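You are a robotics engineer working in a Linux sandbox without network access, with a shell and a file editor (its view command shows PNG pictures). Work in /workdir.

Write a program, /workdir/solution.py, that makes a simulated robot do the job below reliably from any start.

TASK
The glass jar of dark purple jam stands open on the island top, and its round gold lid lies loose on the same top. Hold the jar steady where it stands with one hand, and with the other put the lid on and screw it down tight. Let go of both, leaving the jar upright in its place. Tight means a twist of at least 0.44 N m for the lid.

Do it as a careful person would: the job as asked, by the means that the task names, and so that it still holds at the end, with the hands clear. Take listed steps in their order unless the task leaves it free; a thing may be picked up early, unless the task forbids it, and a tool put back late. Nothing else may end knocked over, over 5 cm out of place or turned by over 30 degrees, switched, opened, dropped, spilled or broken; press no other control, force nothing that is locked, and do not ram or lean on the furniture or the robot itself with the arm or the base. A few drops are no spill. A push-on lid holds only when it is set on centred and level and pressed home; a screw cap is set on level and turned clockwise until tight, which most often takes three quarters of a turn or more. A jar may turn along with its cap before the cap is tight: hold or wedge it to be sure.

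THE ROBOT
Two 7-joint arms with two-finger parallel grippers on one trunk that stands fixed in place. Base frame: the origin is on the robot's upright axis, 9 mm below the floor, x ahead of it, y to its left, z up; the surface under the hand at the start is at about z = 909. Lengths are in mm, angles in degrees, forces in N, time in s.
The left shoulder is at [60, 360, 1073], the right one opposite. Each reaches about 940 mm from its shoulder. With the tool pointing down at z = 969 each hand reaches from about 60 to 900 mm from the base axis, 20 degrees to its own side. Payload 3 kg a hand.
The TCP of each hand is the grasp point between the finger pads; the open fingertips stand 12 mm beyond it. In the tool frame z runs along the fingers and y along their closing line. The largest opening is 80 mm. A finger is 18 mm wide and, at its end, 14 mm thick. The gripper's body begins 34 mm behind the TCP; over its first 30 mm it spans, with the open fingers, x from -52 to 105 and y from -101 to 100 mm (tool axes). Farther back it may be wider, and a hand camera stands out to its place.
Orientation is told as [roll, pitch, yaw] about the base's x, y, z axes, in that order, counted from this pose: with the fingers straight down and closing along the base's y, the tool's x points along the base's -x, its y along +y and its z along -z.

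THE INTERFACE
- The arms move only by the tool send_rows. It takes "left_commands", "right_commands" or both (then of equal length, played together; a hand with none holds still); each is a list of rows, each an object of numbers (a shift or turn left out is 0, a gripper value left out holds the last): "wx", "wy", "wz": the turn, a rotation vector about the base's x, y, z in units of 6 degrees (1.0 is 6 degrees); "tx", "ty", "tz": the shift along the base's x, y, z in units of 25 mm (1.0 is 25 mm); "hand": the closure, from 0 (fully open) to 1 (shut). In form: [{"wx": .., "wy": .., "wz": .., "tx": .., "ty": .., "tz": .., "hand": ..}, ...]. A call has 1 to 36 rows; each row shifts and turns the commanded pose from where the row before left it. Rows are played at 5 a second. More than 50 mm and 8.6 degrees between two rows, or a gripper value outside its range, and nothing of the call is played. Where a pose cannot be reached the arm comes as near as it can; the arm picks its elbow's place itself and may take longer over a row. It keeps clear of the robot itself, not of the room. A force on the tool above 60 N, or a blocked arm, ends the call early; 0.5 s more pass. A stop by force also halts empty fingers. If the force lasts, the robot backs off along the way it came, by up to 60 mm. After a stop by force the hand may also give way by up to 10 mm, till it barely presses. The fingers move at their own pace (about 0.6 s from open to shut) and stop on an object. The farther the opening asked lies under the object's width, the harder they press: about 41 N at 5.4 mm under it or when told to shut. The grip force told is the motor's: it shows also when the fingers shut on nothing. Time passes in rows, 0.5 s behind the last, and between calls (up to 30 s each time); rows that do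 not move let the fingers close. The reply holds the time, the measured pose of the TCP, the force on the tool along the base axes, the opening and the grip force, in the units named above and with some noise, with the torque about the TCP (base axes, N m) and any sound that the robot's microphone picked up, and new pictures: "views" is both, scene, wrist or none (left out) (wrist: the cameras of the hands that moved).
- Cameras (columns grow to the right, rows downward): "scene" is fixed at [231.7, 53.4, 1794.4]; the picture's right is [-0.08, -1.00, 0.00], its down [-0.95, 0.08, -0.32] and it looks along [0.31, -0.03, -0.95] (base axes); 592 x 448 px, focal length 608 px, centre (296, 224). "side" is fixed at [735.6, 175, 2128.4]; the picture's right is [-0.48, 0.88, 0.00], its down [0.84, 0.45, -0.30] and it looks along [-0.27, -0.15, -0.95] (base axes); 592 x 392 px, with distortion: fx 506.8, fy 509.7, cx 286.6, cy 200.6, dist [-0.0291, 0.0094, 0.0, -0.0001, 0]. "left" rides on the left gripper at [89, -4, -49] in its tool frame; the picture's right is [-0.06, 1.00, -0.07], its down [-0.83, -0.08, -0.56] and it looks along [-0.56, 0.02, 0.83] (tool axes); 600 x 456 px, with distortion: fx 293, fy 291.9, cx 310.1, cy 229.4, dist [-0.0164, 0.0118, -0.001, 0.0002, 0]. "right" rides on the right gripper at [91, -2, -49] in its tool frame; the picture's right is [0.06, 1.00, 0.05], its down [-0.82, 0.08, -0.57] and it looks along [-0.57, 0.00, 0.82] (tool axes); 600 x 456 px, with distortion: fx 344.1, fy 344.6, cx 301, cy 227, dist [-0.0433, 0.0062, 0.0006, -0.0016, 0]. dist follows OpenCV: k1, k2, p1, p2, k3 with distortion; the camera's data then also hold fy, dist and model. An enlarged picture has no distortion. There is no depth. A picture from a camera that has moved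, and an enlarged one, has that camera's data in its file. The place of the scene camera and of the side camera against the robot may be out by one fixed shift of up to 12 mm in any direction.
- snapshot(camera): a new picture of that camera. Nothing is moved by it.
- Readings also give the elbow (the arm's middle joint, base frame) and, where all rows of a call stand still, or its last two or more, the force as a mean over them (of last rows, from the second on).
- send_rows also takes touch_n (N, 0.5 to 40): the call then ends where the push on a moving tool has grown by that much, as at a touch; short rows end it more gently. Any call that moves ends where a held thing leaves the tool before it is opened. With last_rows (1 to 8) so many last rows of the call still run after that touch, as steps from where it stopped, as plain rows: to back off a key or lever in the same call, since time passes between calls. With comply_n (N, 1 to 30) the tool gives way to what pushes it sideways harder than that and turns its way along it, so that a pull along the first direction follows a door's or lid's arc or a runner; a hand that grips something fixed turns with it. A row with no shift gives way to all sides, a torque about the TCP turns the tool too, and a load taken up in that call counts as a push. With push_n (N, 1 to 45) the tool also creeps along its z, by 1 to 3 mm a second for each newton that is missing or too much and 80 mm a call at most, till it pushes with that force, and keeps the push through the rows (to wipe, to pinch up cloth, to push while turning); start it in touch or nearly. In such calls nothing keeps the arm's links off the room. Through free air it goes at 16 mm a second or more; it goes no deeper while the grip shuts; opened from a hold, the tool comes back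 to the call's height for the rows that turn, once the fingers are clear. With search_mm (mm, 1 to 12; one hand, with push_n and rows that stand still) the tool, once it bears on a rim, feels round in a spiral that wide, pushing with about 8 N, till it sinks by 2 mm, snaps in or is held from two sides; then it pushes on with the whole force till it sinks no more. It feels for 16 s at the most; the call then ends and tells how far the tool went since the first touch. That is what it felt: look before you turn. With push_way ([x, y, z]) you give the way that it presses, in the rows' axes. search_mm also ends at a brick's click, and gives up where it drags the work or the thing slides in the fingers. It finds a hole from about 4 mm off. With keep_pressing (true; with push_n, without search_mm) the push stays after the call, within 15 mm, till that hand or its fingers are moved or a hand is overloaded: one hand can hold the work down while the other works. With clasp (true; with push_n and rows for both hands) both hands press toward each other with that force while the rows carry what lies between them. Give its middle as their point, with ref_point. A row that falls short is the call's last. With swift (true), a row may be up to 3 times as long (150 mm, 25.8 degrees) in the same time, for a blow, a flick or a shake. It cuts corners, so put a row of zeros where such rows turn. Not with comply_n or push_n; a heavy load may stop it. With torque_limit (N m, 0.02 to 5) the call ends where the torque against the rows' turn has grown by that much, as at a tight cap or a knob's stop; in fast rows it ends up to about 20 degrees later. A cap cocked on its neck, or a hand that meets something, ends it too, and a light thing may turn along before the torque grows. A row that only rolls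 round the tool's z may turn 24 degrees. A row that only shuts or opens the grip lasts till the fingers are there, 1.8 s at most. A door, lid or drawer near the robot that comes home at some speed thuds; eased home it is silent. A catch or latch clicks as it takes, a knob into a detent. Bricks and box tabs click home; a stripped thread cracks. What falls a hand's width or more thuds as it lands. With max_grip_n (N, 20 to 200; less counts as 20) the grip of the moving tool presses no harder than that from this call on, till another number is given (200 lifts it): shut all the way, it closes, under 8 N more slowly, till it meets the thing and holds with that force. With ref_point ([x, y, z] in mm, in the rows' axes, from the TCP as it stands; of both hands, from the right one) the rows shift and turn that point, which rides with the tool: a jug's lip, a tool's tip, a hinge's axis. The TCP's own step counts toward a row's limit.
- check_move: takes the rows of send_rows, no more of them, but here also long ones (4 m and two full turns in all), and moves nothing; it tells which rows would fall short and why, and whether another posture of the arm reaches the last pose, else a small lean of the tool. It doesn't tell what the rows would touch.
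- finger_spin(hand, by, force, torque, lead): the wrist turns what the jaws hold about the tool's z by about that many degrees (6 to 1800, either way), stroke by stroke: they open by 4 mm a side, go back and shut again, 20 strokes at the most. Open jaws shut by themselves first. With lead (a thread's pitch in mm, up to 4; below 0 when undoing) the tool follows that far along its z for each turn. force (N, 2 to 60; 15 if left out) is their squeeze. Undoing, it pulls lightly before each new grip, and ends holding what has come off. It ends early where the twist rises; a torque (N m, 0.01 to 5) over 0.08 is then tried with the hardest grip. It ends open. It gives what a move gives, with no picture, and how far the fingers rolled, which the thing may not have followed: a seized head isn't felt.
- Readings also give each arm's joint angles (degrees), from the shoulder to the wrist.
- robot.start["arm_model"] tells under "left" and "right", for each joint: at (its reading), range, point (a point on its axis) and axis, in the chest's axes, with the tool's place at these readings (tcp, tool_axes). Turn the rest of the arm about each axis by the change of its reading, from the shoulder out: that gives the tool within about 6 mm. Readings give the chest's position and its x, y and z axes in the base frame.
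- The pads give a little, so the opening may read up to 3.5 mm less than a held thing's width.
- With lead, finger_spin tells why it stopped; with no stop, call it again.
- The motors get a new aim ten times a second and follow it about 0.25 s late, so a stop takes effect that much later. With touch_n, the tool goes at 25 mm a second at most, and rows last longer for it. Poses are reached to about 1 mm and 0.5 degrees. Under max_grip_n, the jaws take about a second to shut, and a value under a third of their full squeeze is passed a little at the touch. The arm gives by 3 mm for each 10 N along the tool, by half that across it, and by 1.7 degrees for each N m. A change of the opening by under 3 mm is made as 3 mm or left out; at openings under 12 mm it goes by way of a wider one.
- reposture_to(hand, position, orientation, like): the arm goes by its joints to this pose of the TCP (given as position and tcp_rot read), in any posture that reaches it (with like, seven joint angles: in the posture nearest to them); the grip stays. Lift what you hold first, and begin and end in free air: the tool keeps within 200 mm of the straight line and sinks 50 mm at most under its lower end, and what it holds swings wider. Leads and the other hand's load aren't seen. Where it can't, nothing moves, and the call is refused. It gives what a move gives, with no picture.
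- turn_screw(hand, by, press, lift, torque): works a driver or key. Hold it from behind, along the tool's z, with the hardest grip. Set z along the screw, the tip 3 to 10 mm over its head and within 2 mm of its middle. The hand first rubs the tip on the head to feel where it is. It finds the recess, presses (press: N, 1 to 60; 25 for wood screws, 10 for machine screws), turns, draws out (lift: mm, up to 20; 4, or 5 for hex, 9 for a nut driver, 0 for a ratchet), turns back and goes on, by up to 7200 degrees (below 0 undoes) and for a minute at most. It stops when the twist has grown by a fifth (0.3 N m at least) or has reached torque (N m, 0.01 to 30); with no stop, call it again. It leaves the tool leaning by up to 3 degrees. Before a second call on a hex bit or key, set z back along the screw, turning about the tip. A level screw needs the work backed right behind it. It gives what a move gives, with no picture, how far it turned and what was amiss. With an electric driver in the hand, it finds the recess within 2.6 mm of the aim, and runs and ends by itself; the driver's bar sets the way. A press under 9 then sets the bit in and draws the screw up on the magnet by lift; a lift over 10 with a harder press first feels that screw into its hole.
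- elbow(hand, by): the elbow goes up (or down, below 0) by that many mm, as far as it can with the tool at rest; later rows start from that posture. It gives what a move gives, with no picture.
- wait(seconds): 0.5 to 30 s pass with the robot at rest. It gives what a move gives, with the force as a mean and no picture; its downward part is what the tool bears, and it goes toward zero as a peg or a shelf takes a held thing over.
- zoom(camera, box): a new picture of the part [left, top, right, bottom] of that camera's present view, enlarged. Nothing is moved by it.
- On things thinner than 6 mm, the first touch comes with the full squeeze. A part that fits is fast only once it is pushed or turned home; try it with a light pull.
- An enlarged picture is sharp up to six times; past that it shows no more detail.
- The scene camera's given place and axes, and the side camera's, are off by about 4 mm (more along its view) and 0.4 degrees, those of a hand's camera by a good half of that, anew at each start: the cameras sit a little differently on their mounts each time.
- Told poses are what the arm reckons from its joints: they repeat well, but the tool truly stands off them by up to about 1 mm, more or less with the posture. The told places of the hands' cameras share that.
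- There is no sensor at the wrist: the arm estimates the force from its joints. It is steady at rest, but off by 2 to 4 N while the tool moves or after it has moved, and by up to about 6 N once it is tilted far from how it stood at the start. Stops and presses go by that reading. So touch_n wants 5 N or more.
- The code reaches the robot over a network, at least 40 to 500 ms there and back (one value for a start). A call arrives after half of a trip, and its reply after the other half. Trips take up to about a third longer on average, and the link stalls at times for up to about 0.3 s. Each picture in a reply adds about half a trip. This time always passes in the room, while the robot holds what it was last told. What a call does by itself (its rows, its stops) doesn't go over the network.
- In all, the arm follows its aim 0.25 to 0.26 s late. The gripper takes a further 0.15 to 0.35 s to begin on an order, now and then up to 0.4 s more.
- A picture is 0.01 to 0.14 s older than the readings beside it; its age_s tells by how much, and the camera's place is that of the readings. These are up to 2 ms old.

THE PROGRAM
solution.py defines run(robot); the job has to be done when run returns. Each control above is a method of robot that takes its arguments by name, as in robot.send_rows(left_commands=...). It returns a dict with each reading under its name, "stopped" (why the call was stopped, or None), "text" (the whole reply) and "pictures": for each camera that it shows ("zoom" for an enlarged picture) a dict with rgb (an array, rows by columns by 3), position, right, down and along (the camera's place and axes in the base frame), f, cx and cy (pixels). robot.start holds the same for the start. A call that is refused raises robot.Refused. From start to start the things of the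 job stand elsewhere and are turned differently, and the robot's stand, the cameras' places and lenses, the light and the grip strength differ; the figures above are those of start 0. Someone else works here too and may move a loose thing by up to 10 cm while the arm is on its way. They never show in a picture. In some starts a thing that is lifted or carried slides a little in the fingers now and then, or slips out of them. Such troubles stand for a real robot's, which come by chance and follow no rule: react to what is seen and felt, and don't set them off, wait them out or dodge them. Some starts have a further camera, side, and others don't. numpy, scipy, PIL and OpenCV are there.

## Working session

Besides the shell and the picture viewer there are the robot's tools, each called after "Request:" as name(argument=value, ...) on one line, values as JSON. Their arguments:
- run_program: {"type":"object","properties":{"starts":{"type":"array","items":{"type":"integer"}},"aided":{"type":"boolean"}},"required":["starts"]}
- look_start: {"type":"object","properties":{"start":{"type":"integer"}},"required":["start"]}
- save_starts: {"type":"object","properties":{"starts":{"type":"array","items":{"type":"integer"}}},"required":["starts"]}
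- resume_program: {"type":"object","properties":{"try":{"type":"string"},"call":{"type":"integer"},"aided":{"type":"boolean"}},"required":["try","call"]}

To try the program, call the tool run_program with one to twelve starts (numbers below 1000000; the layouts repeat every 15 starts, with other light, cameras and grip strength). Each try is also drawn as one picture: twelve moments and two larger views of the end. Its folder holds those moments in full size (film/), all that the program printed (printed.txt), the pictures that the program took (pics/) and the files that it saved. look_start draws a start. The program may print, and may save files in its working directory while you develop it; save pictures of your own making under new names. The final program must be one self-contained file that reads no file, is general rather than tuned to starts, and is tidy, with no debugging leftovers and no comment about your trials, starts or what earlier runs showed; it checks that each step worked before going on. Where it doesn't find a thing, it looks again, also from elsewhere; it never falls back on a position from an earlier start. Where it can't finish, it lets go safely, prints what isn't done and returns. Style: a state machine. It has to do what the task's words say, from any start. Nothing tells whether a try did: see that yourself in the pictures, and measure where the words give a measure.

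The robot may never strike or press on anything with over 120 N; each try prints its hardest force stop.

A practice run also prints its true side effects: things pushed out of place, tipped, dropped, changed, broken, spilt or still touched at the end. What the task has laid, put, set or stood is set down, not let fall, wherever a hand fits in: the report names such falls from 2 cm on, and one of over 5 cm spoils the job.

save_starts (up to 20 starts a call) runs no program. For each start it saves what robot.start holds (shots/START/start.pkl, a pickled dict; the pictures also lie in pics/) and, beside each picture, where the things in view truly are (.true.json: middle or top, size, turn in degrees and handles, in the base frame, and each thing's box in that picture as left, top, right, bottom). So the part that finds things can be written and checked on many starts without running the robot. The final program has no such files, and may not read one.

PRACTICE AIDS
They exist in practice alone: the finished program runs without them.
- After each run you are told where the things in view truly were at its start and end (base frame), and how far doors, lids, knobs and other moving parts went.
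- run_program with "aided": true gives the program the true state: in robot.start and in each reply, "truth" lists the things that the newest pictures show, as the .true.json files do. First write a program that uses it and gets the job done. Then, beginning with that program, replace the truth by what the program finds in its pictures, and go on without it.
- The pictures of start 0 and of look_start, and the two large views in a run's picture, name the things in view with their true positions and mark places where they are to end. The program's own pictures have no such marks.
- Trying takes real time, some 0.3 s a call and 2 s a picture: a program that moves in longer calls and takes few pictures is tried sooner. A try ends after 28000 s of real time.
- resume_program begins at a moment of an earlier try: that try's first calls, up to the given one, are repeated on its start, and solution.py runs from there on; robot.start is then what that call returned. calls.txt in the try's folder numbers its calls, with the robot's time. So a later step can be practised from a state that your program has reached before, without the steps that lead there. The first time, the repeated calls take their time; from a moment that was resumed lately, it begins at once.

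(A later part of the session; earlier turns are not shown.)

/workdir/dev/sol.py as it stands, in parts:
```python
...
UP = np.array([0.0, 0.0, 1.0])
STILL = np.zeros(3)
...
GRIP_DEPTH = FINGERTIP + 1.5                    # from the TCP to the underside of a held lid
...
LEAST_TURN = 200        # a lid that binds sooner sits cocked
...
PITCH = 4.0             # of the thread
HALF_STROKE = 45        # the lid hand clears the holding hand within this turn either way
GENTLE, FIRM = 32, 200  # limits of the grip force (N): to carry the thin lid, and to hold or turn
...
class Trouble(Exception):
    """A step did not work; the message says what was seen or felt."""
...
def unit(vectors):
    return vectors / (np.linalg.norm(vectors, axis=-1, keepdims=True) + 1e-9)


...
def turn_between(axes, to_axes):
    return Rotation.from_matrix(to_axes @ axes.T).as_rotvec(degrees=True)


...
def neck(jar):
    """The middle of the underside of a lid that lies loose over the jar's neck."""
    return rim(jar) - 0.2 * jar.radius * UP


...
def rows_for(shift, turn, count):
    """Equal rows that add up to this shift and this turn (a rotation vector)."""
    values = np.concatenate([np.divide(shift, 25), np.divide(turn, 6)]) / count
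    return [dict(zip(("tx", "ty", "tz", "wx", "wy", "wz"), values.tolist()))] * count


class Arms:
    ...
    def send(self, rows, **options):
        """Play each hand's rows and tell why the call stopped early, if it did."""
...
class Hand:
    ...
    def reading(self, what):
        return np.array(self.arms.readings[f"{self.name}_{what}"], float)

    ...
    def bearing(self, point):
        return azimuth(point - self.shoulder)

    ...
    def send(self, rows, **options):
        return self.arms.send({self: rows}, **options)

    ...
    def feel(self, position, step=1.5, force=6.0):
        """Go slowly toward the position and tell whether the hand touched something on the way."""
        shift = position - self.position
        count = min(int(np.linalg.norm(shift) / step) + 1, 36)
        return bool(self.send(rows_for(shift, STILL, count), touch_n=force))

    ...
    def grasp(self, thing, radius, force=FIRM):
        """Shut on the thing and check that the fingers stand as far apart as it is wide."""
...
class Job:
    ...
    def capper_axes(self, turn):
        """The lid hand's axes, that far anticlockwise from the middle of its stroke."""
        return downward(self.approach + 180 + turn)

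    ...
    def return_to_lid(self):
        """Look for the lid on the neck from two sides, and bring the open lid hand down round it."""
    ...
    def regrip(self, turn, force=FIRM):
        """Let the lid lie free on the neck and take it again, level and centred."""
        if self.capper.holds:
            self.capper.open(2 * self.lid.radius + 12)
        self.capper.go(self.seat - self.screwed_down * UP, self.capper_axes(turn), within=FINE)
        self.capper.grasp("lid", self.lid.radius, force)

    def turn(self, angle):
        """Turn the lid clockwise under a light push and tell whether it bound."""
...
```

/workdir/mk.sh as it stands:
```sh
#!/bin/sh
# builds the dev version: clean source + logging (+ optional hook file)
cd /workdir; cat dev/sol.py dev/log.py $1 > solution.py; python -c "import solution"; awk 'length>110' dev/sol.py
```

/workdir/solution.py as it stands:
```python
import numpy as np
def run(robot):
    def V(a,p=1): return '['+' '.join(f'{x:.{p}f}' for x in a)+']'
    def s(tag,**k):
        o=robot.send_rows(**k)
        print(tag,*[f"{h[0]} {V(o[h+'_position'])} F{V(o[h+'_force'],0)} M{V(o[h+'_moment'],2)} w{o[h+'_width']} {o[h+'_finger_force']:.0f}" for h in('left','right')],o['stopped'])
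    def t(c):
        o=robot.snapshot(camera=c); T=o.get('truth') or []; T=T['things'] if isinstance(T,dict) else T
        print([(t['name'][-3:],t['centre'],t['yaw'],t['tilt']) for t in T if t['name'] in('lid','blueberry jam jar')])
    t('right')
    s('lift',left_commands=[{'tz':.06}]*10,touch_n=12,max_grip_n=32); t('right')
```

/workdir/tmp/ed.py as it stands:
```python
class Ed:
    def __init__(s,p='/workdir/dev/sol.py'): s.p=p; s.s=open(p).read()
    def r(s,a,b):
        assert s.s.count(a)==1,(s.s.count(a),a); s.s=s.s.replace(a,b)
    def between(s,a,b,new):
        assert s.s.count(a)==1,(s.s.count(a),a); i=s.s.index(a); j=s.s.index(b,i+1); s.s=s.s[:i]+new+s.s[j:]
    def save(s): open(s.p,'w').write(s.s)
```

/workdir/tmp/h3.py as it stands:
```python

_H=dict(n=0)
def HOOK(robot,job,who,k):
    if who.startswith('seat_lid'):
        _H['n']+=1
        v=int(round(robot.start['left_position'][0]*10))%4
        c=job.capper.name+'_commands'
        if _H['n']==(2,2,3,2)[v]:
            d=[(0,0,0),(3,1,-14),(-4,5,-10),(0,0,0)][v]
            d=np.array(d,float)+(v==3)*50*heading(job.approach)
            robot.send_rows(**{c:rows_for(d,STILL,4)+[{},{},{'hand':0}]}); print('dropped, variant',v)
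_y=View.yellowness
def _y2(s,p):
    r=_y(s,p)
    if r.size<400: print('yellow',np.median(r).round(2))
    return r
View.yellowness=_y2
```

```bash
cd /workdir && cp dev/sol.py dev/sol_v3.py && PYTHONPATH=tmp python - <<'E'
from ed import Ed
e=Ed()
e.r('''        wrist = self.reading("joint angles")[6] + self.bearing(self.position) - self.bearing(position)
        if abs(turn[2]) > max(90, 0.9 * np.linalg.norm(turn)) and abs(wrist + turn[2]) > 180:
            turn -= 360 * unit(turn)
''','''        roll = self.side * (turn[2] + self.bearing(self.position) - self.bearing(position))
        wrist = self.reading("joint angles")[6] + roll
        if abs(turn[2]) > max(100, 0.9 * np.linalg.norm(turn)) and abs(wrist - WRIST_MIDDLE) > 180:
            turn -= 360 * unit(turn)
''')
e.r('''FULL_OPENING = 80.0
''','''WRIST_MIDDLE = -45.0                            # of the last joint's range
FULL_OPENING = 80.0
''')
e.between('''        """Turn a lid that did not go on well back''','''        self.seat, self.grip_axes, self.lid_in_hand = None''','''        """Turn a lid that did not go on well back to the start of the thread and take it off the neck."""
        if not self.carrier:
            self.return_to_lid()
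        while self.turned > -20:
            self.regrip(-HALF_STROKE)
            if self.turn_lid(rows_for(UP * PITCH / 4, 90 * UP, 30), torque_limit=1.4):
                break
        self.turned = max(self.turned, 0.0)
        self.capper.grasp("lid", self.lid.radius, GENTLE)
        if self.capper.feel(self.seat + 15 * UP, force=12):
            raise Trouble("the lid does not come off the neck")
''')
e.r('''self.seat, self.grip_axes, self.lid_in_hand = None, self.capper_axes(0), GRIP_DEPTH * UP
''','''self.seat, self.turned = None, 0.0
        self.grip_axes, self.lid_in_hand = self.capper_axes(0), GRIP_DEPTH * UP
''')
e.between('''    def turn(self, angle):''','''    def felt_twist''','''    def turn_lid(self, rows, **options):
        """Play rows that turn the lid, keep count of its turn and tell whether it bound."""
        before = self.capper.axes
        stopped = self.capper.send(rows, **options)
        self.turned -= turn_between(before, self.capper.axes)[2]
        return bool(stopped)

''')
e.r('''        """One clockwise stroke; slower once the lid may come tight."""''','''        """One clockwise stroke under a light push; shorter and slower once the lid may come tight."""''')
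e.r('''        if not self.turn(84 if self.turned < LEAST_TURN else 60):
''','''        angle, count = (84, 14) if self.turned < LEAST_TURN and not self.snagged else (60, 24)
        if not self.turn_lid(rows_for(STILL, -angle * UP, count), push_n=6, torque_limit=0.6):
''')
e.r('''                before = self.capper.axes
                self.capper.send(rows_for(STILL, -1.5 * UP, 2) + [{}] * 3)
                self.turned -= turn_between(before, self.capper.axes)[2]
''','''                self.turn_lid(rows_for(STILL, -1.5 * UP, 2) + [{}] * 3)
''')
e.save()
E
./mk.sh tmp/h3.py
```

```text
(no output)
```

Request:
run_program(starts=[0,1,2,3,4,6,10,13], aided=true)

```text
start 0: the program ran to its end; ended at 192 s after 109 calls; force stops 0; side effects: none; picture: runs/046_start0/film.png
truly, at the start (base frame, mm): blueberry jam jar middle [493.0, -34.0, 963.0], turned 61.0 degrees; felt pad middle [750.0, -286.0, 911.0], turned -76.0 degrees; lid middle [643.0, 129.0, 917.0], turned -34.0 degrees; felt pad middle [775.0, -263.0, 911.0], turned -2.0 degrees; felt pad backing card middle [782.0, -280.0, 910.0], turned -48.0 degrees; felt pad middle [773.0, -311.0, 911.0], turned -39.0 degrees; felt pad middle [797.0, -288.0, 911.0], turned 35.0 degrees; left island drawer middle [633.0, -63.0, 755.0], slid to 0.0 (shut 0.0, open 329.0)
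truly, at the end (base frame, mm): blueberry jam jar middle [494.0, -34.0, 963.0], turned 55.0 degrees
truly, parts that move: left island drawer slides from 0 (shut) to 329 (open) mm: 0 at the start, 0 to 0 on the way, 0 at the end
dropped, variant 0
SEAT_LID: the lid left the left hand
yellow 0.41
yellow 0.52
The lid went on by 291 degrees, to a twist of about 0.73 N m.

start 1: the program ran to its end; ended at 340 s after 168 calls; force stops 0; side effects: none; picture: runs/046_start1/film.png
truly, at the start (base frame, mm): blueberry jam jar middle [588.0, -295.0, 934.0], turned -60.0 degrees; lid middle [577.0, 167.0, 892.0], turned -123.0 degrees; jewelled tray foot middle [901.0, 103.0, 919.0], turned -76.0 degrees
truly, at the end (base frame, mm): blueberry jam jar middle [587.0, -294.0, 934.0], turned -61.0 degrees; lid middle [587.0, -294.0, 980.0], turned -61.0 degrees
truly, parts that move: left island drawer slides from 0 (shut) to 326 (open) mm: 0 at the start, 0 to 0 on the way, 0 at the end; right island drawer slides from 0 (shut) to 326 (open) mm: 0 at the start, 0 to 0 on the way, 0 at the end
dropped, variant 3
SEAT_LID: the lid left the right hand
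yellow -0.05
yellow -0.08
LIFT_OFF: the lid does not show on the neck
The lid went on by 273 degrees, to a twist of about 1.19 N m.

start 2: the program ran to its end; ended at 345 s after 181 calls; force stops 0; side effects: none; picture: runs/046_start2/film.png
truly, at the start (base frame, mm): blueberry jam jar middle [755.0, -102.0, 944.0], turned -129.0 degrees; lid middle [584.0, 142.0, 903.0], turned -82.0 degrees; bare wooden block middle [831.0, -286.0, 915.0], turned -92.0 degrees; felt pad middle [820.0, -174.0, 898.0], turned -83.0 degrees; felt pad middle [840.0, -201.0, 898.0], turned -46.0 degrees; bare wooden block middle [809.0, -391.0, 915.0], turned -148.0 degrees; felt pad middle [847.0, -155.0, 898.0], turned -9.0 degrees; felt pad backing card middle [852.0, -172.0, 897.0], turned -55.0 degrees; felt pad middle [866.0, -183.0, 898.0], turned 28.0 degrees
truly, at the end (base frame, mm): blueberry jam jar middle [755.0, -101.0, 944.0], turned -129.0 degrees
truly, parts that move: left island drawer slides from 0 (shut) to 324 (open) mm: 0 at the start, 0 to 0 on the way, 0 at the end
dropped, variant 2
SEAT_LID: the lid left the right hand
yellow -0.07
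yellow -0.1
LIFT_OFF: the lid does not show on the neck
SURVEY: the lid shows in none of the pictures
SURVEY: the lid shows in none of the pictures
SURVEY: the lid shows in none of the pictures
SURVEY: the lid shows in none of the pictures
SURVEY: the lid shows in none of the pictures
SURVEY: the lid shows in none of the pictures
SURVEY: the lid shows in none of the pictures
Not done: the lid is not screwed down tight (the lid shows in none of the pictures).

start 3: the program ran to its end; ended at 178 s after 97 calls; force stops 0; side effects: none; picture: runs/046_start3/film.png
truly, at the start (base frame, mm): blueberry jam jar middle [687.0, 93.0, 958.0], turned -95.0 degrees; lid middle [568.0, 170.0, 915.0], turned -126.0 degrees; felt pad middle [842.0, -171.0, 910.0], turned -78.0 degrees; felt pad middle [864.0, -197.0, 910.0], turned -41.0 degrees; bare wooden block middle [833.0, -343.0, 927.0], turned -73.0 degrees; felt pad middle [868.0, -150.0, 910.0], turned -4.0 degrees; felt pad backing card middle [874.0, -166.0, 909.0], turned -50.0 degrees; felt pad middle [890.0, -176.0, 910.0], turned 33.0 degrees
truly, at the end (base frame, mm): blueberry jam jar middle [687.0, 92.0, 958.0], turned -96.0 degrees
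truly, parts that move: left island drawer slides from 0 (shut) to 331 (open) mm: 0 at the start, 0 to 0 on the way, 0 at the end
dropped, variant 0
SEAT_LID: the lid left the left hand
yellow 0.35
yellow 0.44
The lid went on by 273 degrees, to a twist of about 1.26 N m.

start 4: the program ran to its end; ended at 649 s after 300 calls; force stops 0; side effects: none; picture: runs/046_start4/film.png
truly, at the start (base frame, mm): blueberry jam jar middle [676.0, -191.0, 907.0], turned -158.0 degrees; lid middle [695.0, 58.0, 864.0], turned -49.0 degrees; felt pad middle [669.0, -314.0, 859.0], turned -73.0 degrees; felt pad middle [691.0, -292.0, 859.0], turned 1.0 degrees; felt pad middle [692.0, -337.0, 859.0], turned -36.0 degrees; felt pad backing card middle [699.0, -307.0, 857.0], turned -45.0 degrees; felt pad middle [714.0, -315.0, 859.0], turned 38.0 degrees; bare wooden block middle [712.0, -495.0, 875.0], turned -96.0 degrees; bare wooden block middle [794.0, -358.0, 875.0], turned -74.0 degrees; small mirror tile middle [758.0, -433.0, 860.0], turned -75.0 degrees; jewelled tray foot middle [895.0, 33.0, 890.0], turned -84.0 degrees
truly, at the end (base frame, mm): blueberry jam jar middle [676.0, -191.0, 907.0], turned -159.0 degrees
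truly, parts that move: left island drawer slides from 0 (shut) to 316 (open) mm: 0 at the start, 0 to 0 on the way, 0 at the end
dropped, variant 2
SEAT_LID: the lid left the right hand
yellow -0.07
yellow -0.08
LIFT_OFF: the lid does not show on the neck
TURN_OVER: the lid left the left hand
SHIFT_LID: neither hand can get at the lid
SHIFT_LID: neither hand can get at the lid
TURN_OVER: the lid left the left hand
TURN_OVER: the lid left the left hand
TURN_OVER: the lid left the right hand
The lid went on by 274 degrees, to a twist of about 1.12 N m.

start 6: the program ran to its end; ended at 182 s after 105 calls; force stops 0; side effects: none; picture: runs/046_start6/film.png
truly, at the start (base frame, mm): blueberry jam jar middle [680.0, -93.0, 925.0], turned -89.0 degrees; lid middle [660.0, 132.0, 885.0], turned -39.0 degrees; felt pad middle [812.0, -206.0, 880.0], turned -88.0 degrees; felt pad middle [829.0, -235.0, 880.0], turned -51.0 degrees; felt pad middle [840.0, -190.0, 880.0], turned -14.0 degrees; felt pad backing card middle [843.0, -207.0, 879.0], turned -60.0 degrees
truly, at the end (base frame, mm): blueberry jam jar middle [681.0, -93.0, 925.0], turned -92.0 degrees
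truly, parts that move: left island drawer slides from 0 (shut) to 321 (open) mm: 0 at the start, 0 to 0 on the way, 0 at the end
dropped, variant 1
SEAT_LID: the lid left the right hand
yellow 0.55
yellow 0.62
The lid went on by 284 degrees, to a twist of about 0.93 N m.

start 10: the program ran to its end; ended at 233 s after 127 calls; force stops 0; side effects: none; picture: runs/046_start10/film.png
truly, at the start (base frame, mm): blueberry jam jar middle [586.0, 1.0, 1004.0], turned -84.0 degrees; lid middle [678.0, 203.0, 959.0], turned -58.0 degrees
truly, at the end (base frame, mm): blueberry jam jar middle [584.0, 1.0, 1004.0], turned -84.0 degrees
truly, parts that move: left island drawer slides from 0 (shut) to 349 (open) mm: 0 at the start, 0 to 0 on the way, 0 at the end
dropped, variant 3
SEAT_LID: the lid left the left hand
yellow -0.09
yellow -0.03
LIFT_OFF: the lid does not show on the neck
The lid went on by 273 degrees, to a twist of about 1.24 N m.

start 13: the program ran to its end; ended at 232 s after 105 calls; force stops 0; side effects: none; picture: runs/046_start13/film.png
truly, at the start (base frame, mm): blueberry jam jar middle [649.0, -149.0, 898.0], turned 95.0 degrees; lid middle [614.0, 98.0, 857.0], turned -85.0 degrees
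truly, at the end (base frame, mm): blueberry jam jar middle [649.0, -149.0, 898.0], turned 96.0 degrees
truly, parts that move: left island drawer slides from 0 (shut) to 313 (open) mm: 0 at the start, 0 to 0 on the way, 0 at the end
dropped, variant 1
SEAT_LID: the lid left the right hand
yellow 0.6
yellow 0.74
The lid went on by 283 degrees, to a twist of about 0.92 N m.
```

```bash
cd /workdir && python tmp/st.py 046 | cut -c1-260; grep -n "turn_over\|found\|left the tool" runs/046_start4/log.txt | cut -c1-200 | head -80
```

```text
046_start0 g 41 | hold .87 .87 .82 .36 | seat .54 push search[-0.9, -0.1, -7.6] push | T 0 | rel .65 .67 .94  |
       0:493,-34,61 7:495,-34,61 11:494,-34,64 12:494,-34,63 13:494,-34,55
       lid-jar [0.0, 0.0] lidtop-jartop 3.0 tilt 0
046_start1 g 61 62 | hold .85 .85 .85 .56 .83 .80 .81 .58 | seat .64 push | T 0 | rel .70 .69 .83  |
       0:588,-295,-60 9:587,-295,-60 11:587,-294,-60 32:586,-294,-61 33:587,-294,-61
       lid-jar [0.0, 0.0] lidtop-jartop 3.0 tilt 0
046_start2 g 45 | hold .90 .82 .86 .70 | seat .62 | T 0 | rel   |
       0:755,-102,-129 7:756,-102,-129 12:755,-101,-129
046_start3 g 49 | hold .81 .83 .86 .55 | seat .61 push search[0.4, -0.4, -6.7] push | T 0 | rel .72 .65 .98  |
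       0:687,93,-95 7:686,93,-95 8:687,93,-95 9:686,93,-95 10:687,93,-95 11:686,93,-95 13:687,92,-96
       lid-jar [0.0, 0.0] lidtop-jartop 4.0 tilt 0
046_start4 g 56 56 | hold .88 .82 .85 .59 .91 .86 .85 .55 | seat .62 .60 push | T 0 | rel .70 .64 .90  | turn_over.withdraw.lay_down.come_over.go [676.8 91.9 1031.5] turn_over.withdraw.face_hands.go [599.5 134.5 1085.6] turn_over.withdraw.face_hands.go [599.8 
       0:676,-191,-158 59:676,-191,-159
       lid-jar [0.0, 0.0] lidtop-jartop 3.0 tilt 0
046_start6 g 60 | hold .88 .89 .88 .51 | seat .60 push | T 0 | rel .74 .68 .00  |
       0:680,-93,-89 11:680,-93,-86 13:680,-94,-92 14:681,-93,-92
       lid-jar [0.0, 0.0] lidtop-jartop 4.0 tilt 0
046_start10 g 46 48 | hold .90 .87 .88 .60 .88 .85 .84 .42 | seat .63 push | T 0 | rel .68 .63 .86  |
       0:586,1,-84 7:587,1,-84 19:585,1,-84 22:584,1,-84
       lid-jar [0.0, 0.0] lidtop-jartop 3.0 tilt 0
046_start13 g 42 | hold .88 .89 .86 .68 | seat .54 push | T 0 | rel .76 .62 .97  |
       0:649,-149,95 11:650,-149,98 13:649,-149,96
       lid-jar [0.0, 0.0] lidtop-jartop 3.0 tilt 0
5:       found JAR [674.2 -190.5 861.9] r33.9 s0.73
6:       found LID [694.9 58.0 857.0] r30.4 s0.81
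70:       found JAR [675.8 -190.7 860.7] r34.1 s0.77
71:       found LID [664.5 -112.7 851.6] r32.3 s0.76
99:       found JAR [677.3 -190.8 858.1] r34.0 s0.78
100:       found LID [724.6 30.6 853.4] r25.3 s0.74
117: 187.4 turn_over.face_hands.go L [600.4 179.2 1086.7] [33.2 90.0 123.2] F[-1 0 -3] Mz 0.63 -0.11 w80.0 0
118: 187.4 turn_over.face_hands.go R [600.5 -20.7 1086.3] [90.0 0.3 -0.1] F[-1 -1 -2] Mz -0.11 0.63 w57.7 28
119: 189.8 turn_over.face_hands.go L [600.5 25.4 1086.1] [15.6 90.0 105.6] F[-1 -1 -2] Mz 0.52 -0.09 w80.0 0
120: 189.8 turn_over.face_hands.go R [599.4 -19.1 1086.2] [89.9 -0.3 0.0] F[-1 -2 -2] Mz -0.09 0.52 w57.7 28
121: 190.8 turn_over.face_hands.go L [600.6 24.7 1087.2] [4.5 90.0 94.6] F[-1 -1 -3] Mz 0.56 -0.04 w80.0 0
122: 190.8 turn_over.face_hands.go R [600.7 -20.2 1086.2] [90.0 0.2 0.0] F[-1 -1 -2] Mz -0.04 0.56 w57.7 28
123: 191.9 turn_over.face_hands.go L [599.6 25.0 1086.1] [6.6 90.0 96.6] F[-1 0 -3] Mz 0.58 -0.08 w80.0 0
124: 191.9 turn_over.face_hands.go R [600.0 -19.9 1086.7] [89.9 -0.3 0.0] F[-1 -1 -2] Mz -0.08 0.58 w57.7 27
125: 194.3 turn_over.face_hands.go L [599.3 -6.2 1086.0] [17.7 90.0 107.7] F[-2 1 -1] Mz 0.66 -0.02 w80.0 0
126: 194.3 turn_over.face_hands.go R [599.9 -20.0 1086.7] [90.0 0.2 0.0] F[-1 0 -2] Mz -0.02 0.66 w57.7 28
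127: 196.4 turn_over.grasp L [599.4 -6.1 1086.0] [18.3 90.0 108.3] F[-2 1 -2] Mz 0.67 0.0 w58.4 28
128: 197.8 turn_over.open R [599.9 -19.9 1086.7] [90.0 0.2 0.0] F[-1 0 -2] Mz -0.01 0.67 w79.8 0
129: 198.6 turn_over.withdraw.open R [599.9 -19.9 1086.7] [90.0 0.3 0.0] F[-1 0 -2] Mz -0.01 0.66 w79.8 0
130: 202.6 turn_over.withdraw.face_hands.go L [599.7 179.8 1085.9] [13.6 90.0 103.2] F[-0 -0 -2] Mz 0.5 -0.09 w58.4 28
131: 202.6 turn_over.withdraw.face_hands.go R [599.8 -20.0 1086.6] [90.3 -0.2 0.0] F[-1 0 -2] Mz -0.09 0.5 w79.8 0
132: 206.9 turn_over.withdraw.lay_down.come_over.park.go R [349.9 -499.3 1300.9] [-0.1 0.0 -0.4] F[1 0 -1] Mz 0.01 0.4 w79.8 0
133: 209.7 turn_over.withdraw.lay_down.come_over.go L [676.8 91.9 1031.5] [-21.8 32.0 22.0] F[1 -1 -1] Mz 0.12 0.0 w39.8 0 heard: thud stopped in row 10 (left hand): the held thing left the tool; the 
141:       found JAR [676.6 -190.8 859.5] r34.2 s0.78
142:       found LID None
147:       found LID [697.8 -122.4 852.1] r32.4 s0.69
156:       found JAR [674.4 -189.3 864.1] r33.7 s0.77
157:       found LID [697.3 -124.8 855.0] r30.5 s0.69
166:       found JAR [674.0 -189.4 864.5] r33.7 s0.77
167:       found LID [690.5 -124.2 863.2] r31.1 s0.72
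195:       found JAR [675.4 -190.3 861.9] r33.6 s0.77
196:       found LID [577.9 36.4 860.9] r28.6 s0.68
213: 342.2 turn_over.face_hands.go L [599.6 180.7 1085.5] [104.8 90.0 -165.1] F[-2 1 -3] Mz 0.67 -0.07 w80.0 0
214: 342.2 turn_over.face_hands.go R [600.0 -19.8 1085.0] [90.0 0.1 0.0] F[-2 -0 -1] Mz -0.07 0.67 w57.5 33
215: 344.6 turn_over.face_hands.go L [599.6 24.1 1085.0] [61.8 90.0 152.0] F[-2 2 -3] Mz 0.69 -0.04 w80.0 0
216: 344.6 turn_over.face_hands.go R [599.8 -19.6 1084.9] [90.0 0.1 0.0] F[-2 0 -1] Mz -0.04 0.69 w57.5 33
217: 345.6 turn_over.face_hands.go L [600.0 25.5 1085.2] [48.0 90.0 137.6] F[-1 1 -3] Mz 0.64 0.0 w80.0 0
218: 345.6 turn_over.face_hands.go R [599.8 -20.5 1085.1] [90.0 0.1 0.0] F[-1 0 -1] Mz 0.0 0.64 w57.5 33
219: 348.1 turn_over.face_hands.go L [599.8 -6.3 1085.7] [78.4 90.0 168.5] F[-1 0 -2] Mz 0.67 -0.03 w80.0 0
220: 348.1 turn_over.face_hands.go R [599.7 -19.5 1085.2] [89.9 -0.4 0.0] F[-1 1 -1] Mz -0.03 0.67 w57.5 33
221: 350.1 turn_over.grasp L [599.5 -6.4 1085.6] [95.0 90.0 -175.0] F[-2 0 -2] Mz 0.66 0.0 w58.4 33
222: 351.3 turn_over.open R [599.8 -19.3 1085.0] [89.9 -0.4 -0.1] F[-1 1 -1] Mz -0.03 0.63 w79.6 0
223: 352.1 turn_over.withdraw.open R [599.9 -19.4 1085.0] [89.9 -0.4 -0.1] F[-1 1 -1] Mz -0.03 0.63 w79.6 0
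224: 355.1 turn_over.withdraw.face_hands.go L [599.5 134.5 1085.6] [9.5 90.0 99.7] F[-2 0 -2] Mz 0.7 -0.03 w48.1 0 heard: thud stopped in row 13 (left hand): the held thing left the tool; the comma
225: 355.1 turn_over.withdraw.face_hands.go R [599.8 -19.6 1085.0] [90.0 0.1 -0.1] F[-1 0 -1] Mz -0.03 0.7 w79.6 0 heard: thud stopped in row 13 (left hand): the held thing left the tool; the comma
235:       found JAR [678.1 -189.7 858.6] r33.4 s0.67
236:       found LID None
241:       found LID [578.6 225.3 854.7] r30.3 s0.68
258: 408.9 turn_over.face_hands.go L [599.2 180.7 1083.7] [57.6 90.0 147.8] F[-4 1 -1] Mz 0.93 -0.09 w80.0 0
259: 408.9 turn_over.face_hands.go R [600.5 -20.6 1084.4] [89.7 -0.2 0.2] F[-1 1 -2] Mz -0.09 0.93 w58.4 34
260: 411.3 turn_over.face_hands.go L [600.1 24.2 1084.3] [133.5 90.0 -136.7] F[-2 2 -2] Mz 0.69 -0.08 w80.0 0
261: 411.3 turn_over.face_hands.go R [599.2 -19.3 1084.3] [90.2 0.1 -0.1] F[-2 1 -2] Mz -0.08 0.69 w58.4 32
262: 412.3 turn_over.face_hands.go L [600.3 25.5 1085.2] [137.5 90.0 -132.7] F[-2 3 -3] Mz 0.63 -0.08 w80.0 0
263: 412.3 turn_over.face_hands.go R [600.0 -20.5 1085.3] [90.2 0.1 -0.1] F[-2 2 -2] Mz -0.08 0.63 w58.4 32
264: 414.8 turn_over.face_hands.go L [600.1 -6.6 1084.6] [119.2 90.0 -150.9] F[-1 0 -3] Mz 0.35 -0.01 w80.0 0
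265: 414.8 turn_over.face_hands.go R [600.1 -19.3 1084.5] [89.7 0.2 -0.1] F[-1 1 -2] Mz -0.01 0.35 w58.4 32
266: 416.6 turn_over.grasp L [600.2 -6.6 1084.6] [115.7 90.0 -154.5] F[-1 0 -3] Mz 0.35 -0.02 w58.2 28
267: 417.8 turn_over.open R [600.1 -19.3 1084.5] [89.7 0.2 -0.1] F[-1 1 -2] Mz 0.01 0.36 w80.0 0
268: 418.7 turn_over.withdraw.open R [600.1 -19.4 1084.5] [89.7 0.2 -0.1] F[-1 1 -2] Mz 0.0 0.35 w80.0 0
269: 422.7 turn_over.withdraw.face_hands.go L [600.1 181.0 1084.3] [168.4 90.0 -101.5] F[1 -2 -4] Mz 0.33 0.02 w58.2 28
270: 422.7 turn_over.withdraw.face_hands.go R [600.4 -19.5 1084.4] [90.0 -0.2 0.3] F[-2 1 -1] Mz 0.02 0.33 w80.0 0
271: 426.9 turn_over.withdraw.lay_down.come_over.park.go R [350.7 -500.6 1300.1] [0.3 -0.1 0.0] F[0 1 -0] Mz 0.11 0.58 w80.0 0
272: 429.4 turn_over.withdraw.lay_down.come_over.go L [585.1 202.2 1037.9] [-26.1 39.9 25.5] F[0 0 -1] Mz 0.24 0.09 w43.7 0 heard: thud stopped in row 9 (left hand): the held thing left the tool; the 
280:       found JAR [677.1 -190.2 859.3] r33.3 s0.68
281:       found LID None
286:       found LID [543.7 77.5 856.0] r30.5 s0.83
304: 477.5 turn_over.face_hands.go L [566.6 223.5 1113.0] [-40.5 76.8 40.0] F[-1 0 -2] Mz 0.58 0.01 w80.0 0 heard: thud stopped in row 14 (right hand): the held thing left the tool; the comm
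305: 477.5 turn_over.face_hands.go R [593.2 -7.0 1072.9] [78.6 -5.8 7.1] F[-0 1 -1] Mz 0.01 0.58 w38.0 0 heard: thud stopped in row 14 (right hand): the held thing left the tool; the comm
316:       found JAR [676.2 -190.2 860.8] r33.9 s0.71
317:       found LID None
322:       found LID [708.9 44.3 854.8] r29.6 s0.84
```

View /workdir/runs/046_start2/film.png

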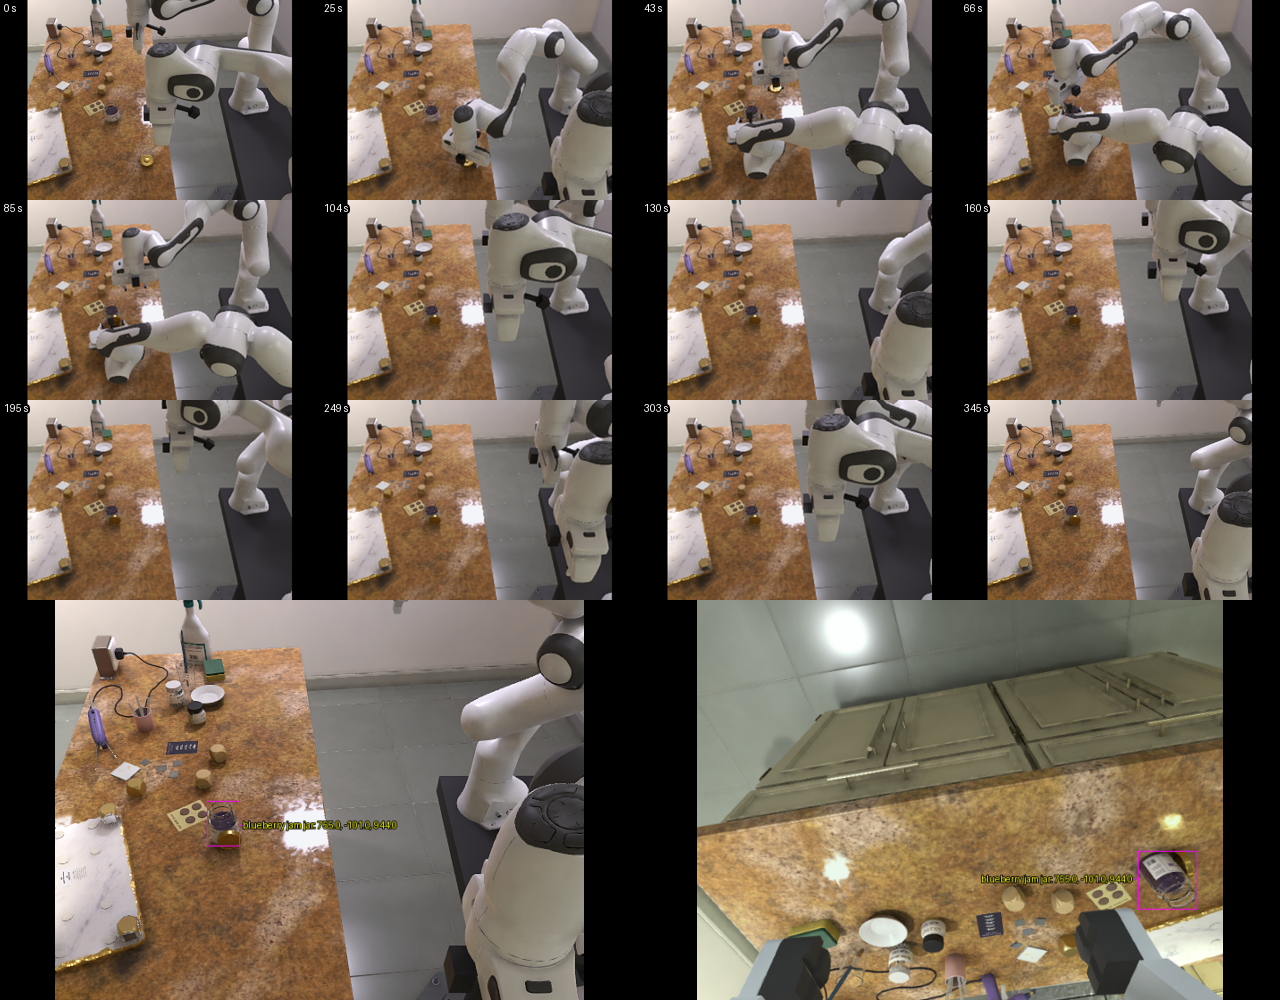

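```bash
cd /workdir && ./mk.sh
```

```text
(no output)
```

Request:
run_program(starts=[45,53,56,52,54,55,57,58,59,60,61,62], aided=true)

```text
start 45: the program ran to its end; ended at 171 s after 82 calls; force stops 0; side effects: none; picture: runs/047_start45/film.png
truly, at the start (base frame, mm): blueberry jam jar middle [493.0, -34.0, 963.0], turned 61.0 degrees; felt pad middle [750.0, -286.0, 911.0], turned -76.0 degrees; lid middle [643.0, 129.0, 917.0], turned -34.0 degrees; felt pad middle [775.0, -263.0, 911.0], turned -2.0 degrees; felt pad backing card middle [782.0, -280.0, 910.0], turned -48.0 degrees; felt pad middle [773.0, -311.0, 911.0], turned -39.0 degrees; felt pad middle [797.0, -288.0, 911.0], turned 35.0 degrees; left island drawer middle [633.0, -63.0, 755.0], slid to 0.0 (shut 0.0, open 329.0); jewelled tray foot middle [884.0, 73.0, 944.0], turned -80.0 degrees; bare wooden block middle [826.0, -422.0, 928.0], turned -39.0 degrees
truly, at the end (base frame, mm): blueberry jam jar middle [492.0, -33.0, 963.0], turned 60.0 degrees
truly, parts that move: left island drawer slides from 0 (shut) to 329 (open) mm: 0 at the start, 0 to 0 on the way, 0 at the end
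The lid went on by 274 degrees, to a twist of about 1.06 N m.

start 53: the program ran to its end; ended at 176 s after 80 calls; force stops 0; side effects: none; picture: runs/047_start53/film.png
truly, at the start (base frame, mm): blueberry jam jar middle [700.0, -50.0, 1011.0], turned 148.0 degrees; lid middle [600.0, 191.0, 961.0], turned -62.0 degrees
truly, at the end (base frame, mm): blueberry jam jar middle [701.0, -50.0, 1011.0], turned 147.0 degrees
truly, parts that move: left island drawer slides from 0 (shut) to 352 (open) mm: 0 at the start, 0 to 0 on the way, 0 at the end
The lid went on by 273 degrees, to a twist of about 0.94 N m.

start 56: the program ran to its end; ended at 179 s after 90 calls; force stops 0; side effects: none; picture: runs/047_start56/film.png
truly, at the start (base frame, mm): blueberry jam jar middle [522.0, -380.0, 908.0], turned 39.0 degrees; felt pad middle [702.0, -366.0, 863.0], turned -95.0 degrees; felt pad middle [715.0, -395.0, 863.0], turned -58.0 degrees; bare wooden block middle [750.0, -546.0, 879.0], turned -88.0 degrees; felt pad backing card middle [732.0, -370.0, 861.0], turned -67.0 degrees; felt pad middle [731.0, -353.0, 863.0], turned -21.0 degrees; felt pad middle [744.0, -383.0, 863.0], turned 16.0 degrees; bare wooden block middle [779.0, -450.0, 879.0], turned -66.0 degrees; lid middle [624.0, 17.0, 867.0], turned -43.0 degrees; rhinestone strip middle [775.0, -636.0, 862.0], turned -115.0 degrees; rhinestone strip middle [785.0, -640.0, 862.0], turned -115.0 degrees
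truly, at the end (base frame, mm): blueberry jam jar middle [522.0, -378.0, 908.0], turned 39.0 degrees; lid middle [522.0, -378.0, 951.0], turned 95.0 degrees
truly, parts that move: left island drawer slides from 0 (shut) to 316 (open) mm: 0 at the start, 0 to 0 on the way, 0 at the end; right island drawer slides from 0 (shut) to 316 (open) mm: 0 at the start, 0 to 0 on the way, 0 at the end
The lid went on by 288 degrees, to a twist of about 0.84 N m.

start 52: the program ran to its end; ended at 241 s after 102 calls; force stops 0; side effects: none; picture: runs/047_start52/film.png
truly, at the start (base frame, mm): blueberry jam jar middle [754.0, -110.0, 1011.0], turned 141.0 degrees; felt pad middle [766.0, -256.0, 957.0], turned -128.0 degrees; felt pad middle [790.0, -281.0, 957.0], turned -54.0 degrees; felt pad middle [792.0, -231.0, 957.0], turned -165.0 degrees; felt pad backing card middle [799.0, -264.0, 955.0], turned -137.0 degrees; felt pad middle [816.0, -256.0, 957.0], turned -91.0 degrees; lid middle [663.0, 201.0, 962.0], turned -107.0 degrees; bare wooden block middle [770.0, -443.0, 975.0], turned -155.0 degrees; bare wooden block middle [880.0, -373.0, 975.0], turned -128.0 degrees; rhinestone strip middle [755.0, -576.0, 956.0], turned -87.0 degrees; small mirror tile middle [848.0, -507.0, 955.0], turned -94.0 degrees; rhinestone strip middle [768.0, -575.0, 956.0], turned -87.0 degrees; rhinestone strip middle [781.0, -574.0, 956.0], turned -87.0 degrees; gem backing card middle [791.0, -574.0, 955.0], turned -87.0 degrees; rhinestone strip middle [794.0, -574.0, 956.0], turned -87.0 degrees; small mirror tile middle [924.0, -437.0, 958.0], turned -113.0 degrees
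truly, at the end (base frame, mm): blueberry jam jar middle [754.0, -109.0, 1011.0], turned 141.0 degrees
truly, parts that move: left island drawer slides from 0 (shut) to 351 (open) mm: 0 at the start, 0 to 0 on the way, 0 at the end
The lid went on by 273 degrees, to a twist of about 1.30 N m.

start 54: the program ran to its end; ended at 168 s after 83 calls; force stops 0; side effects: none; picture: runs/047_start54/film.png
truly, at the start (base frame, mm): blueberry jam jar middle [542.0, 160.0, 906.0], turned 100.0 degrees; felt pad middle [755.0, -113.0, 857.0], turned -122.0 degrees; felt pad middle [753.0, -145.0, 857.0], turned -85.0 degrees; felt pad middle [786.0, -115.0, 857.0], turned -48.0 degrees; felt pad backing card middle [780.0, -131.0, 855.0], turned -94.0 degrees; felt pad middle [784.0, -148.0, 857.0], turned -11.0 degrees; bare wooden block middle [808.0, -231.0, 873.0], turned -70.0 degrees; lid middle [689.0, 247.0, 862.0], turned -74.0 degrees; bare wooden block middle [807.0, -303.0, 873.0], turned -100.0 degrees
truly, at the end (base frame, mm): blueberry jam jar middle [542.0, 161.0, 906.0], turned 97.0 degrees
truly, parts that move: left island drawer slides from 0 (shut) to 315 (open) mm: 0 at the start, 0 to 0 on the way, 0 at the end
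The lid went on by 290 degrees, to a twist of about 0.98 N m.

start 55: the program ran to its end; ended at 162 s after 83 calls; force stops 0; side effects: none; picture: runs/047_start55/film.png
truly, at the start (base frame, mm): blueberry jam jar middle [586.0, 1.0, 1004.0], turned -84.0 degrees; lid middle [678.0, 203.0, 959.0], turned -58.0 degrees; bare wooden block middle [868.0, -307.0, 972.0], turned -78.0 degrees; felt pad middle [885.0, -225.0, 954.0], turned -113.0 degrees; felt pad middle [904.0, -194.0, 954.0], turned -150.0 degrees; felt pad middle [914.0, -243.0, 954.0], turned -39.0 degrees; bare wooden block middle [849.0, -466.0, 972.0], turned -120.0 degrees; felt pad backing card middle [919.0, -224.0, 952.0], turned -122.0 degrees; felt pad middle [933.0, -212.0, 954.0], turned -76.0 degrees
truly, at the end (base frame, mm): blueberry jam jar middle [585.0, 1.0, 1004.0], turned -85.0 degrees
truly, parts that move: left island drawer slides from 0 (shut) to 349 (open) mm: 0 at the start, 0 to 0 on the way, 0 at the end
The lid went on by 273 degrees, to a twist of about 0.98 N m.

start 57: the program ran to its end; ended at 146 s after 82 calls; force stops 0; side effects: none; picture: runs/047_start57/film.png
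truly, at the start (base frame, mm): blueberry jam jar middle [718.0, -61.0, 1030.0], turned -12.0 degrees; felt pad middle [696.0, -344.0, 979.0], turned -108.0 degrees; felt pad middle [703.0, -380.0, 979.0], turned -71.0 degrees; felt pad middle [732.0, -338.0, 979.0], turned -34.0 degrees; felt pad backing card middle [728.0, -357.0, 977.0], turned -80.0 degrees; felt pad middle [738.0, -374.0, 979.0], turned 3.0 degrees; lid middle [704.0, 74.0, 984.0], turned -93.0 degrees; bare wooden block middle [730.0, -488.0, 998.0], turned -62.0 degrees
truly, at the end (base frame, mm): blueberry jam jar middle [716.0, -61.0, 1030.0], turned -13.0 degrees
truly, parts that move: left island drawer slides from 0 (shut) to 356 (open) mm: 0 at the start, 0 to 0 on the way, 0 at the end
The lid went on by 275 degrees, to a twist of about 1.18 N m.

start 58: the program ran to its end; ended at 172 s after 83 calls; force stops 0; side effects: none; picture: runs/047_start58/film.png
truly, at the start (base frame, mm): blueberry jam jar middle [649.0, -149.0, 898.0], turned 95.0 degrees; lid middle [614.0, 98.0, 857.0], turned -85.0 degrees; felt pad middle [741.0, -282.0, 852.0], turned -105.0 degrees; bare wooden block middle [727.0, -452.0, 868.0], turned -127.0 degrees; felt pad middle [754.0, -252.0, 852.0], turned -142.0 degrees
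truly, at the end (base frame, mm): blueberry jam jar middle [648.0, -148.0, 898.0], turned 95.0 degrees
truly, parts that move: left island drawer slides from 0 (shut) to 313 (open) mm: 0 at the start, 0 to 0 on the way, 0 at the end
The lid went on by 270 degrees, to a twist of about 1.22 N m.

start 59: the program ran to its end; ended at 143 s after 79 calls; force stops 0; side effects: none; picture: runs/047_start59/film.png
truly, at the start (base frame, mm): blueberry jam jar middle [546.0, -68.0, 951.0], turned 27.0 degrees; lid middle [674.0, 99.0, 906.0], turned -88.0 degrees; felt pad middle [724.0, -328.0, 901.0], turned -123.0 degrees; felt pad middle [721.0, -362.0, 901.0], turned -86.0 degrees; felt pad middle [757.0, -331.0, 901.0], turned -49.0 degrees; felt pad backing card middle [749.0, -347.0, 900.0], turned -95.0 degrees; felt pad middle [754.0, -365.0, 901.0], turned -12.0 degrees; bare wooden block middle [759.0, -423.0, 918.0], turned -132.0 degrees; jewelled tray foot middle [936.0, 9.0, 934.0], turned -82.0 degrees
truly, at the end (base frame, mm): blueberry jam jar middle [546.0, -67.0, 951.0], turned 25.0 degrees
truly, parts that move: left island drawer slides from 0 (shut) to 331 (open) mm: 0 at the start, 0 to 0 on the way, 0 at the end
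The lid went on by 274 degrees, to a twist of about 1.08 N m.

start 60: the program ran to its end; ended at 179 s after 80 calls; force stops 0; side effects: none; picture: runs/047_start60/film.png
truly, at the start (base frame, mm): blueberry jam jar middle [493.0, -34.0, 963.0], turned 61.0 degrees; felt pad middle [750.0, -286.0, 911.0], turned -76.0 degrees; felt pad middle [775.0, -263.0, 911.0], turned -2.0 degrees; felt pad middle [773.0, -311.0, 911.0], turned -39.0 degrees; felt pad backing card middle [782.0, -280.0, 910.0], turned -48.0 degrees; felt pad middle [797.0, -288.0, 911.0], turned 35.0 degrees; lid middle [643.0, 129.0, 917.0], turned -34.0 degrees; bare wooden block middle [826.0, -422.0, 928.0], turned -39.0 degrees
truly, at the end (base frame, mm): blueberry jam jar middle [493.0, -34.0, 963.0], turned 61.0 degrees
truly, parts that move: left island drawer slides from 0 (shut) to 329 (open) mm: 0 at the start, 0 to 0 on the way, 0 at the end
The lid went on by 288 degrees, to a twist of about 1.02 N m.

start 61: the program ran to its end; ended at 155 s after 86 calls; force stops 0; side effects: none; picture: runs/047_start61/film.png
truly, at the start (base frame, mm): blueberry jam jar middle [588.0, -295.0, 934.0], turned -60.0 degrees; lid middle [577.0, 167.0, 892.0], turned -123.0 degrees
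truly, at the end (base frame, mm): blueberry jam jar middle [587.0, -294.0, 934.0], turned -61.0 degrees; lid middle [587.0, -294.0, 980.0], turned 30.0 degrees
truly, parts that move: left island drawer slides from 0 (shut) to 326 (open) mm: 0 at the start, 0 to 0 on the way, 0 at the end
The lid went on by 282 degrees, to a twist of about 0.96 N m.

start 62: the program ran to its end; ended at 144 s after 80 calls; force stops 0; side effects: none; picture: runs/047_start62/film.png
truly, at the start (base frame, mm): blueberry jam jar middle [755.0, -102.0, 944.0], turned -129.0 degrees; lid middle [584.0, 142.0, 903.0], turned -82.0 degrees
truly, at the end (base frame, mm): blueberry jam jar middle [755.0, -102.0, 944.0], turned -130.0 degrees
truly, parts that move: left island drawer slides from 0 (shut) to 324 (open) mm: 0 at the start, 0 to 0 on the way, 0 at the end
The lid went on by 274 degrees, to a twist of about 0.97 N m.
```

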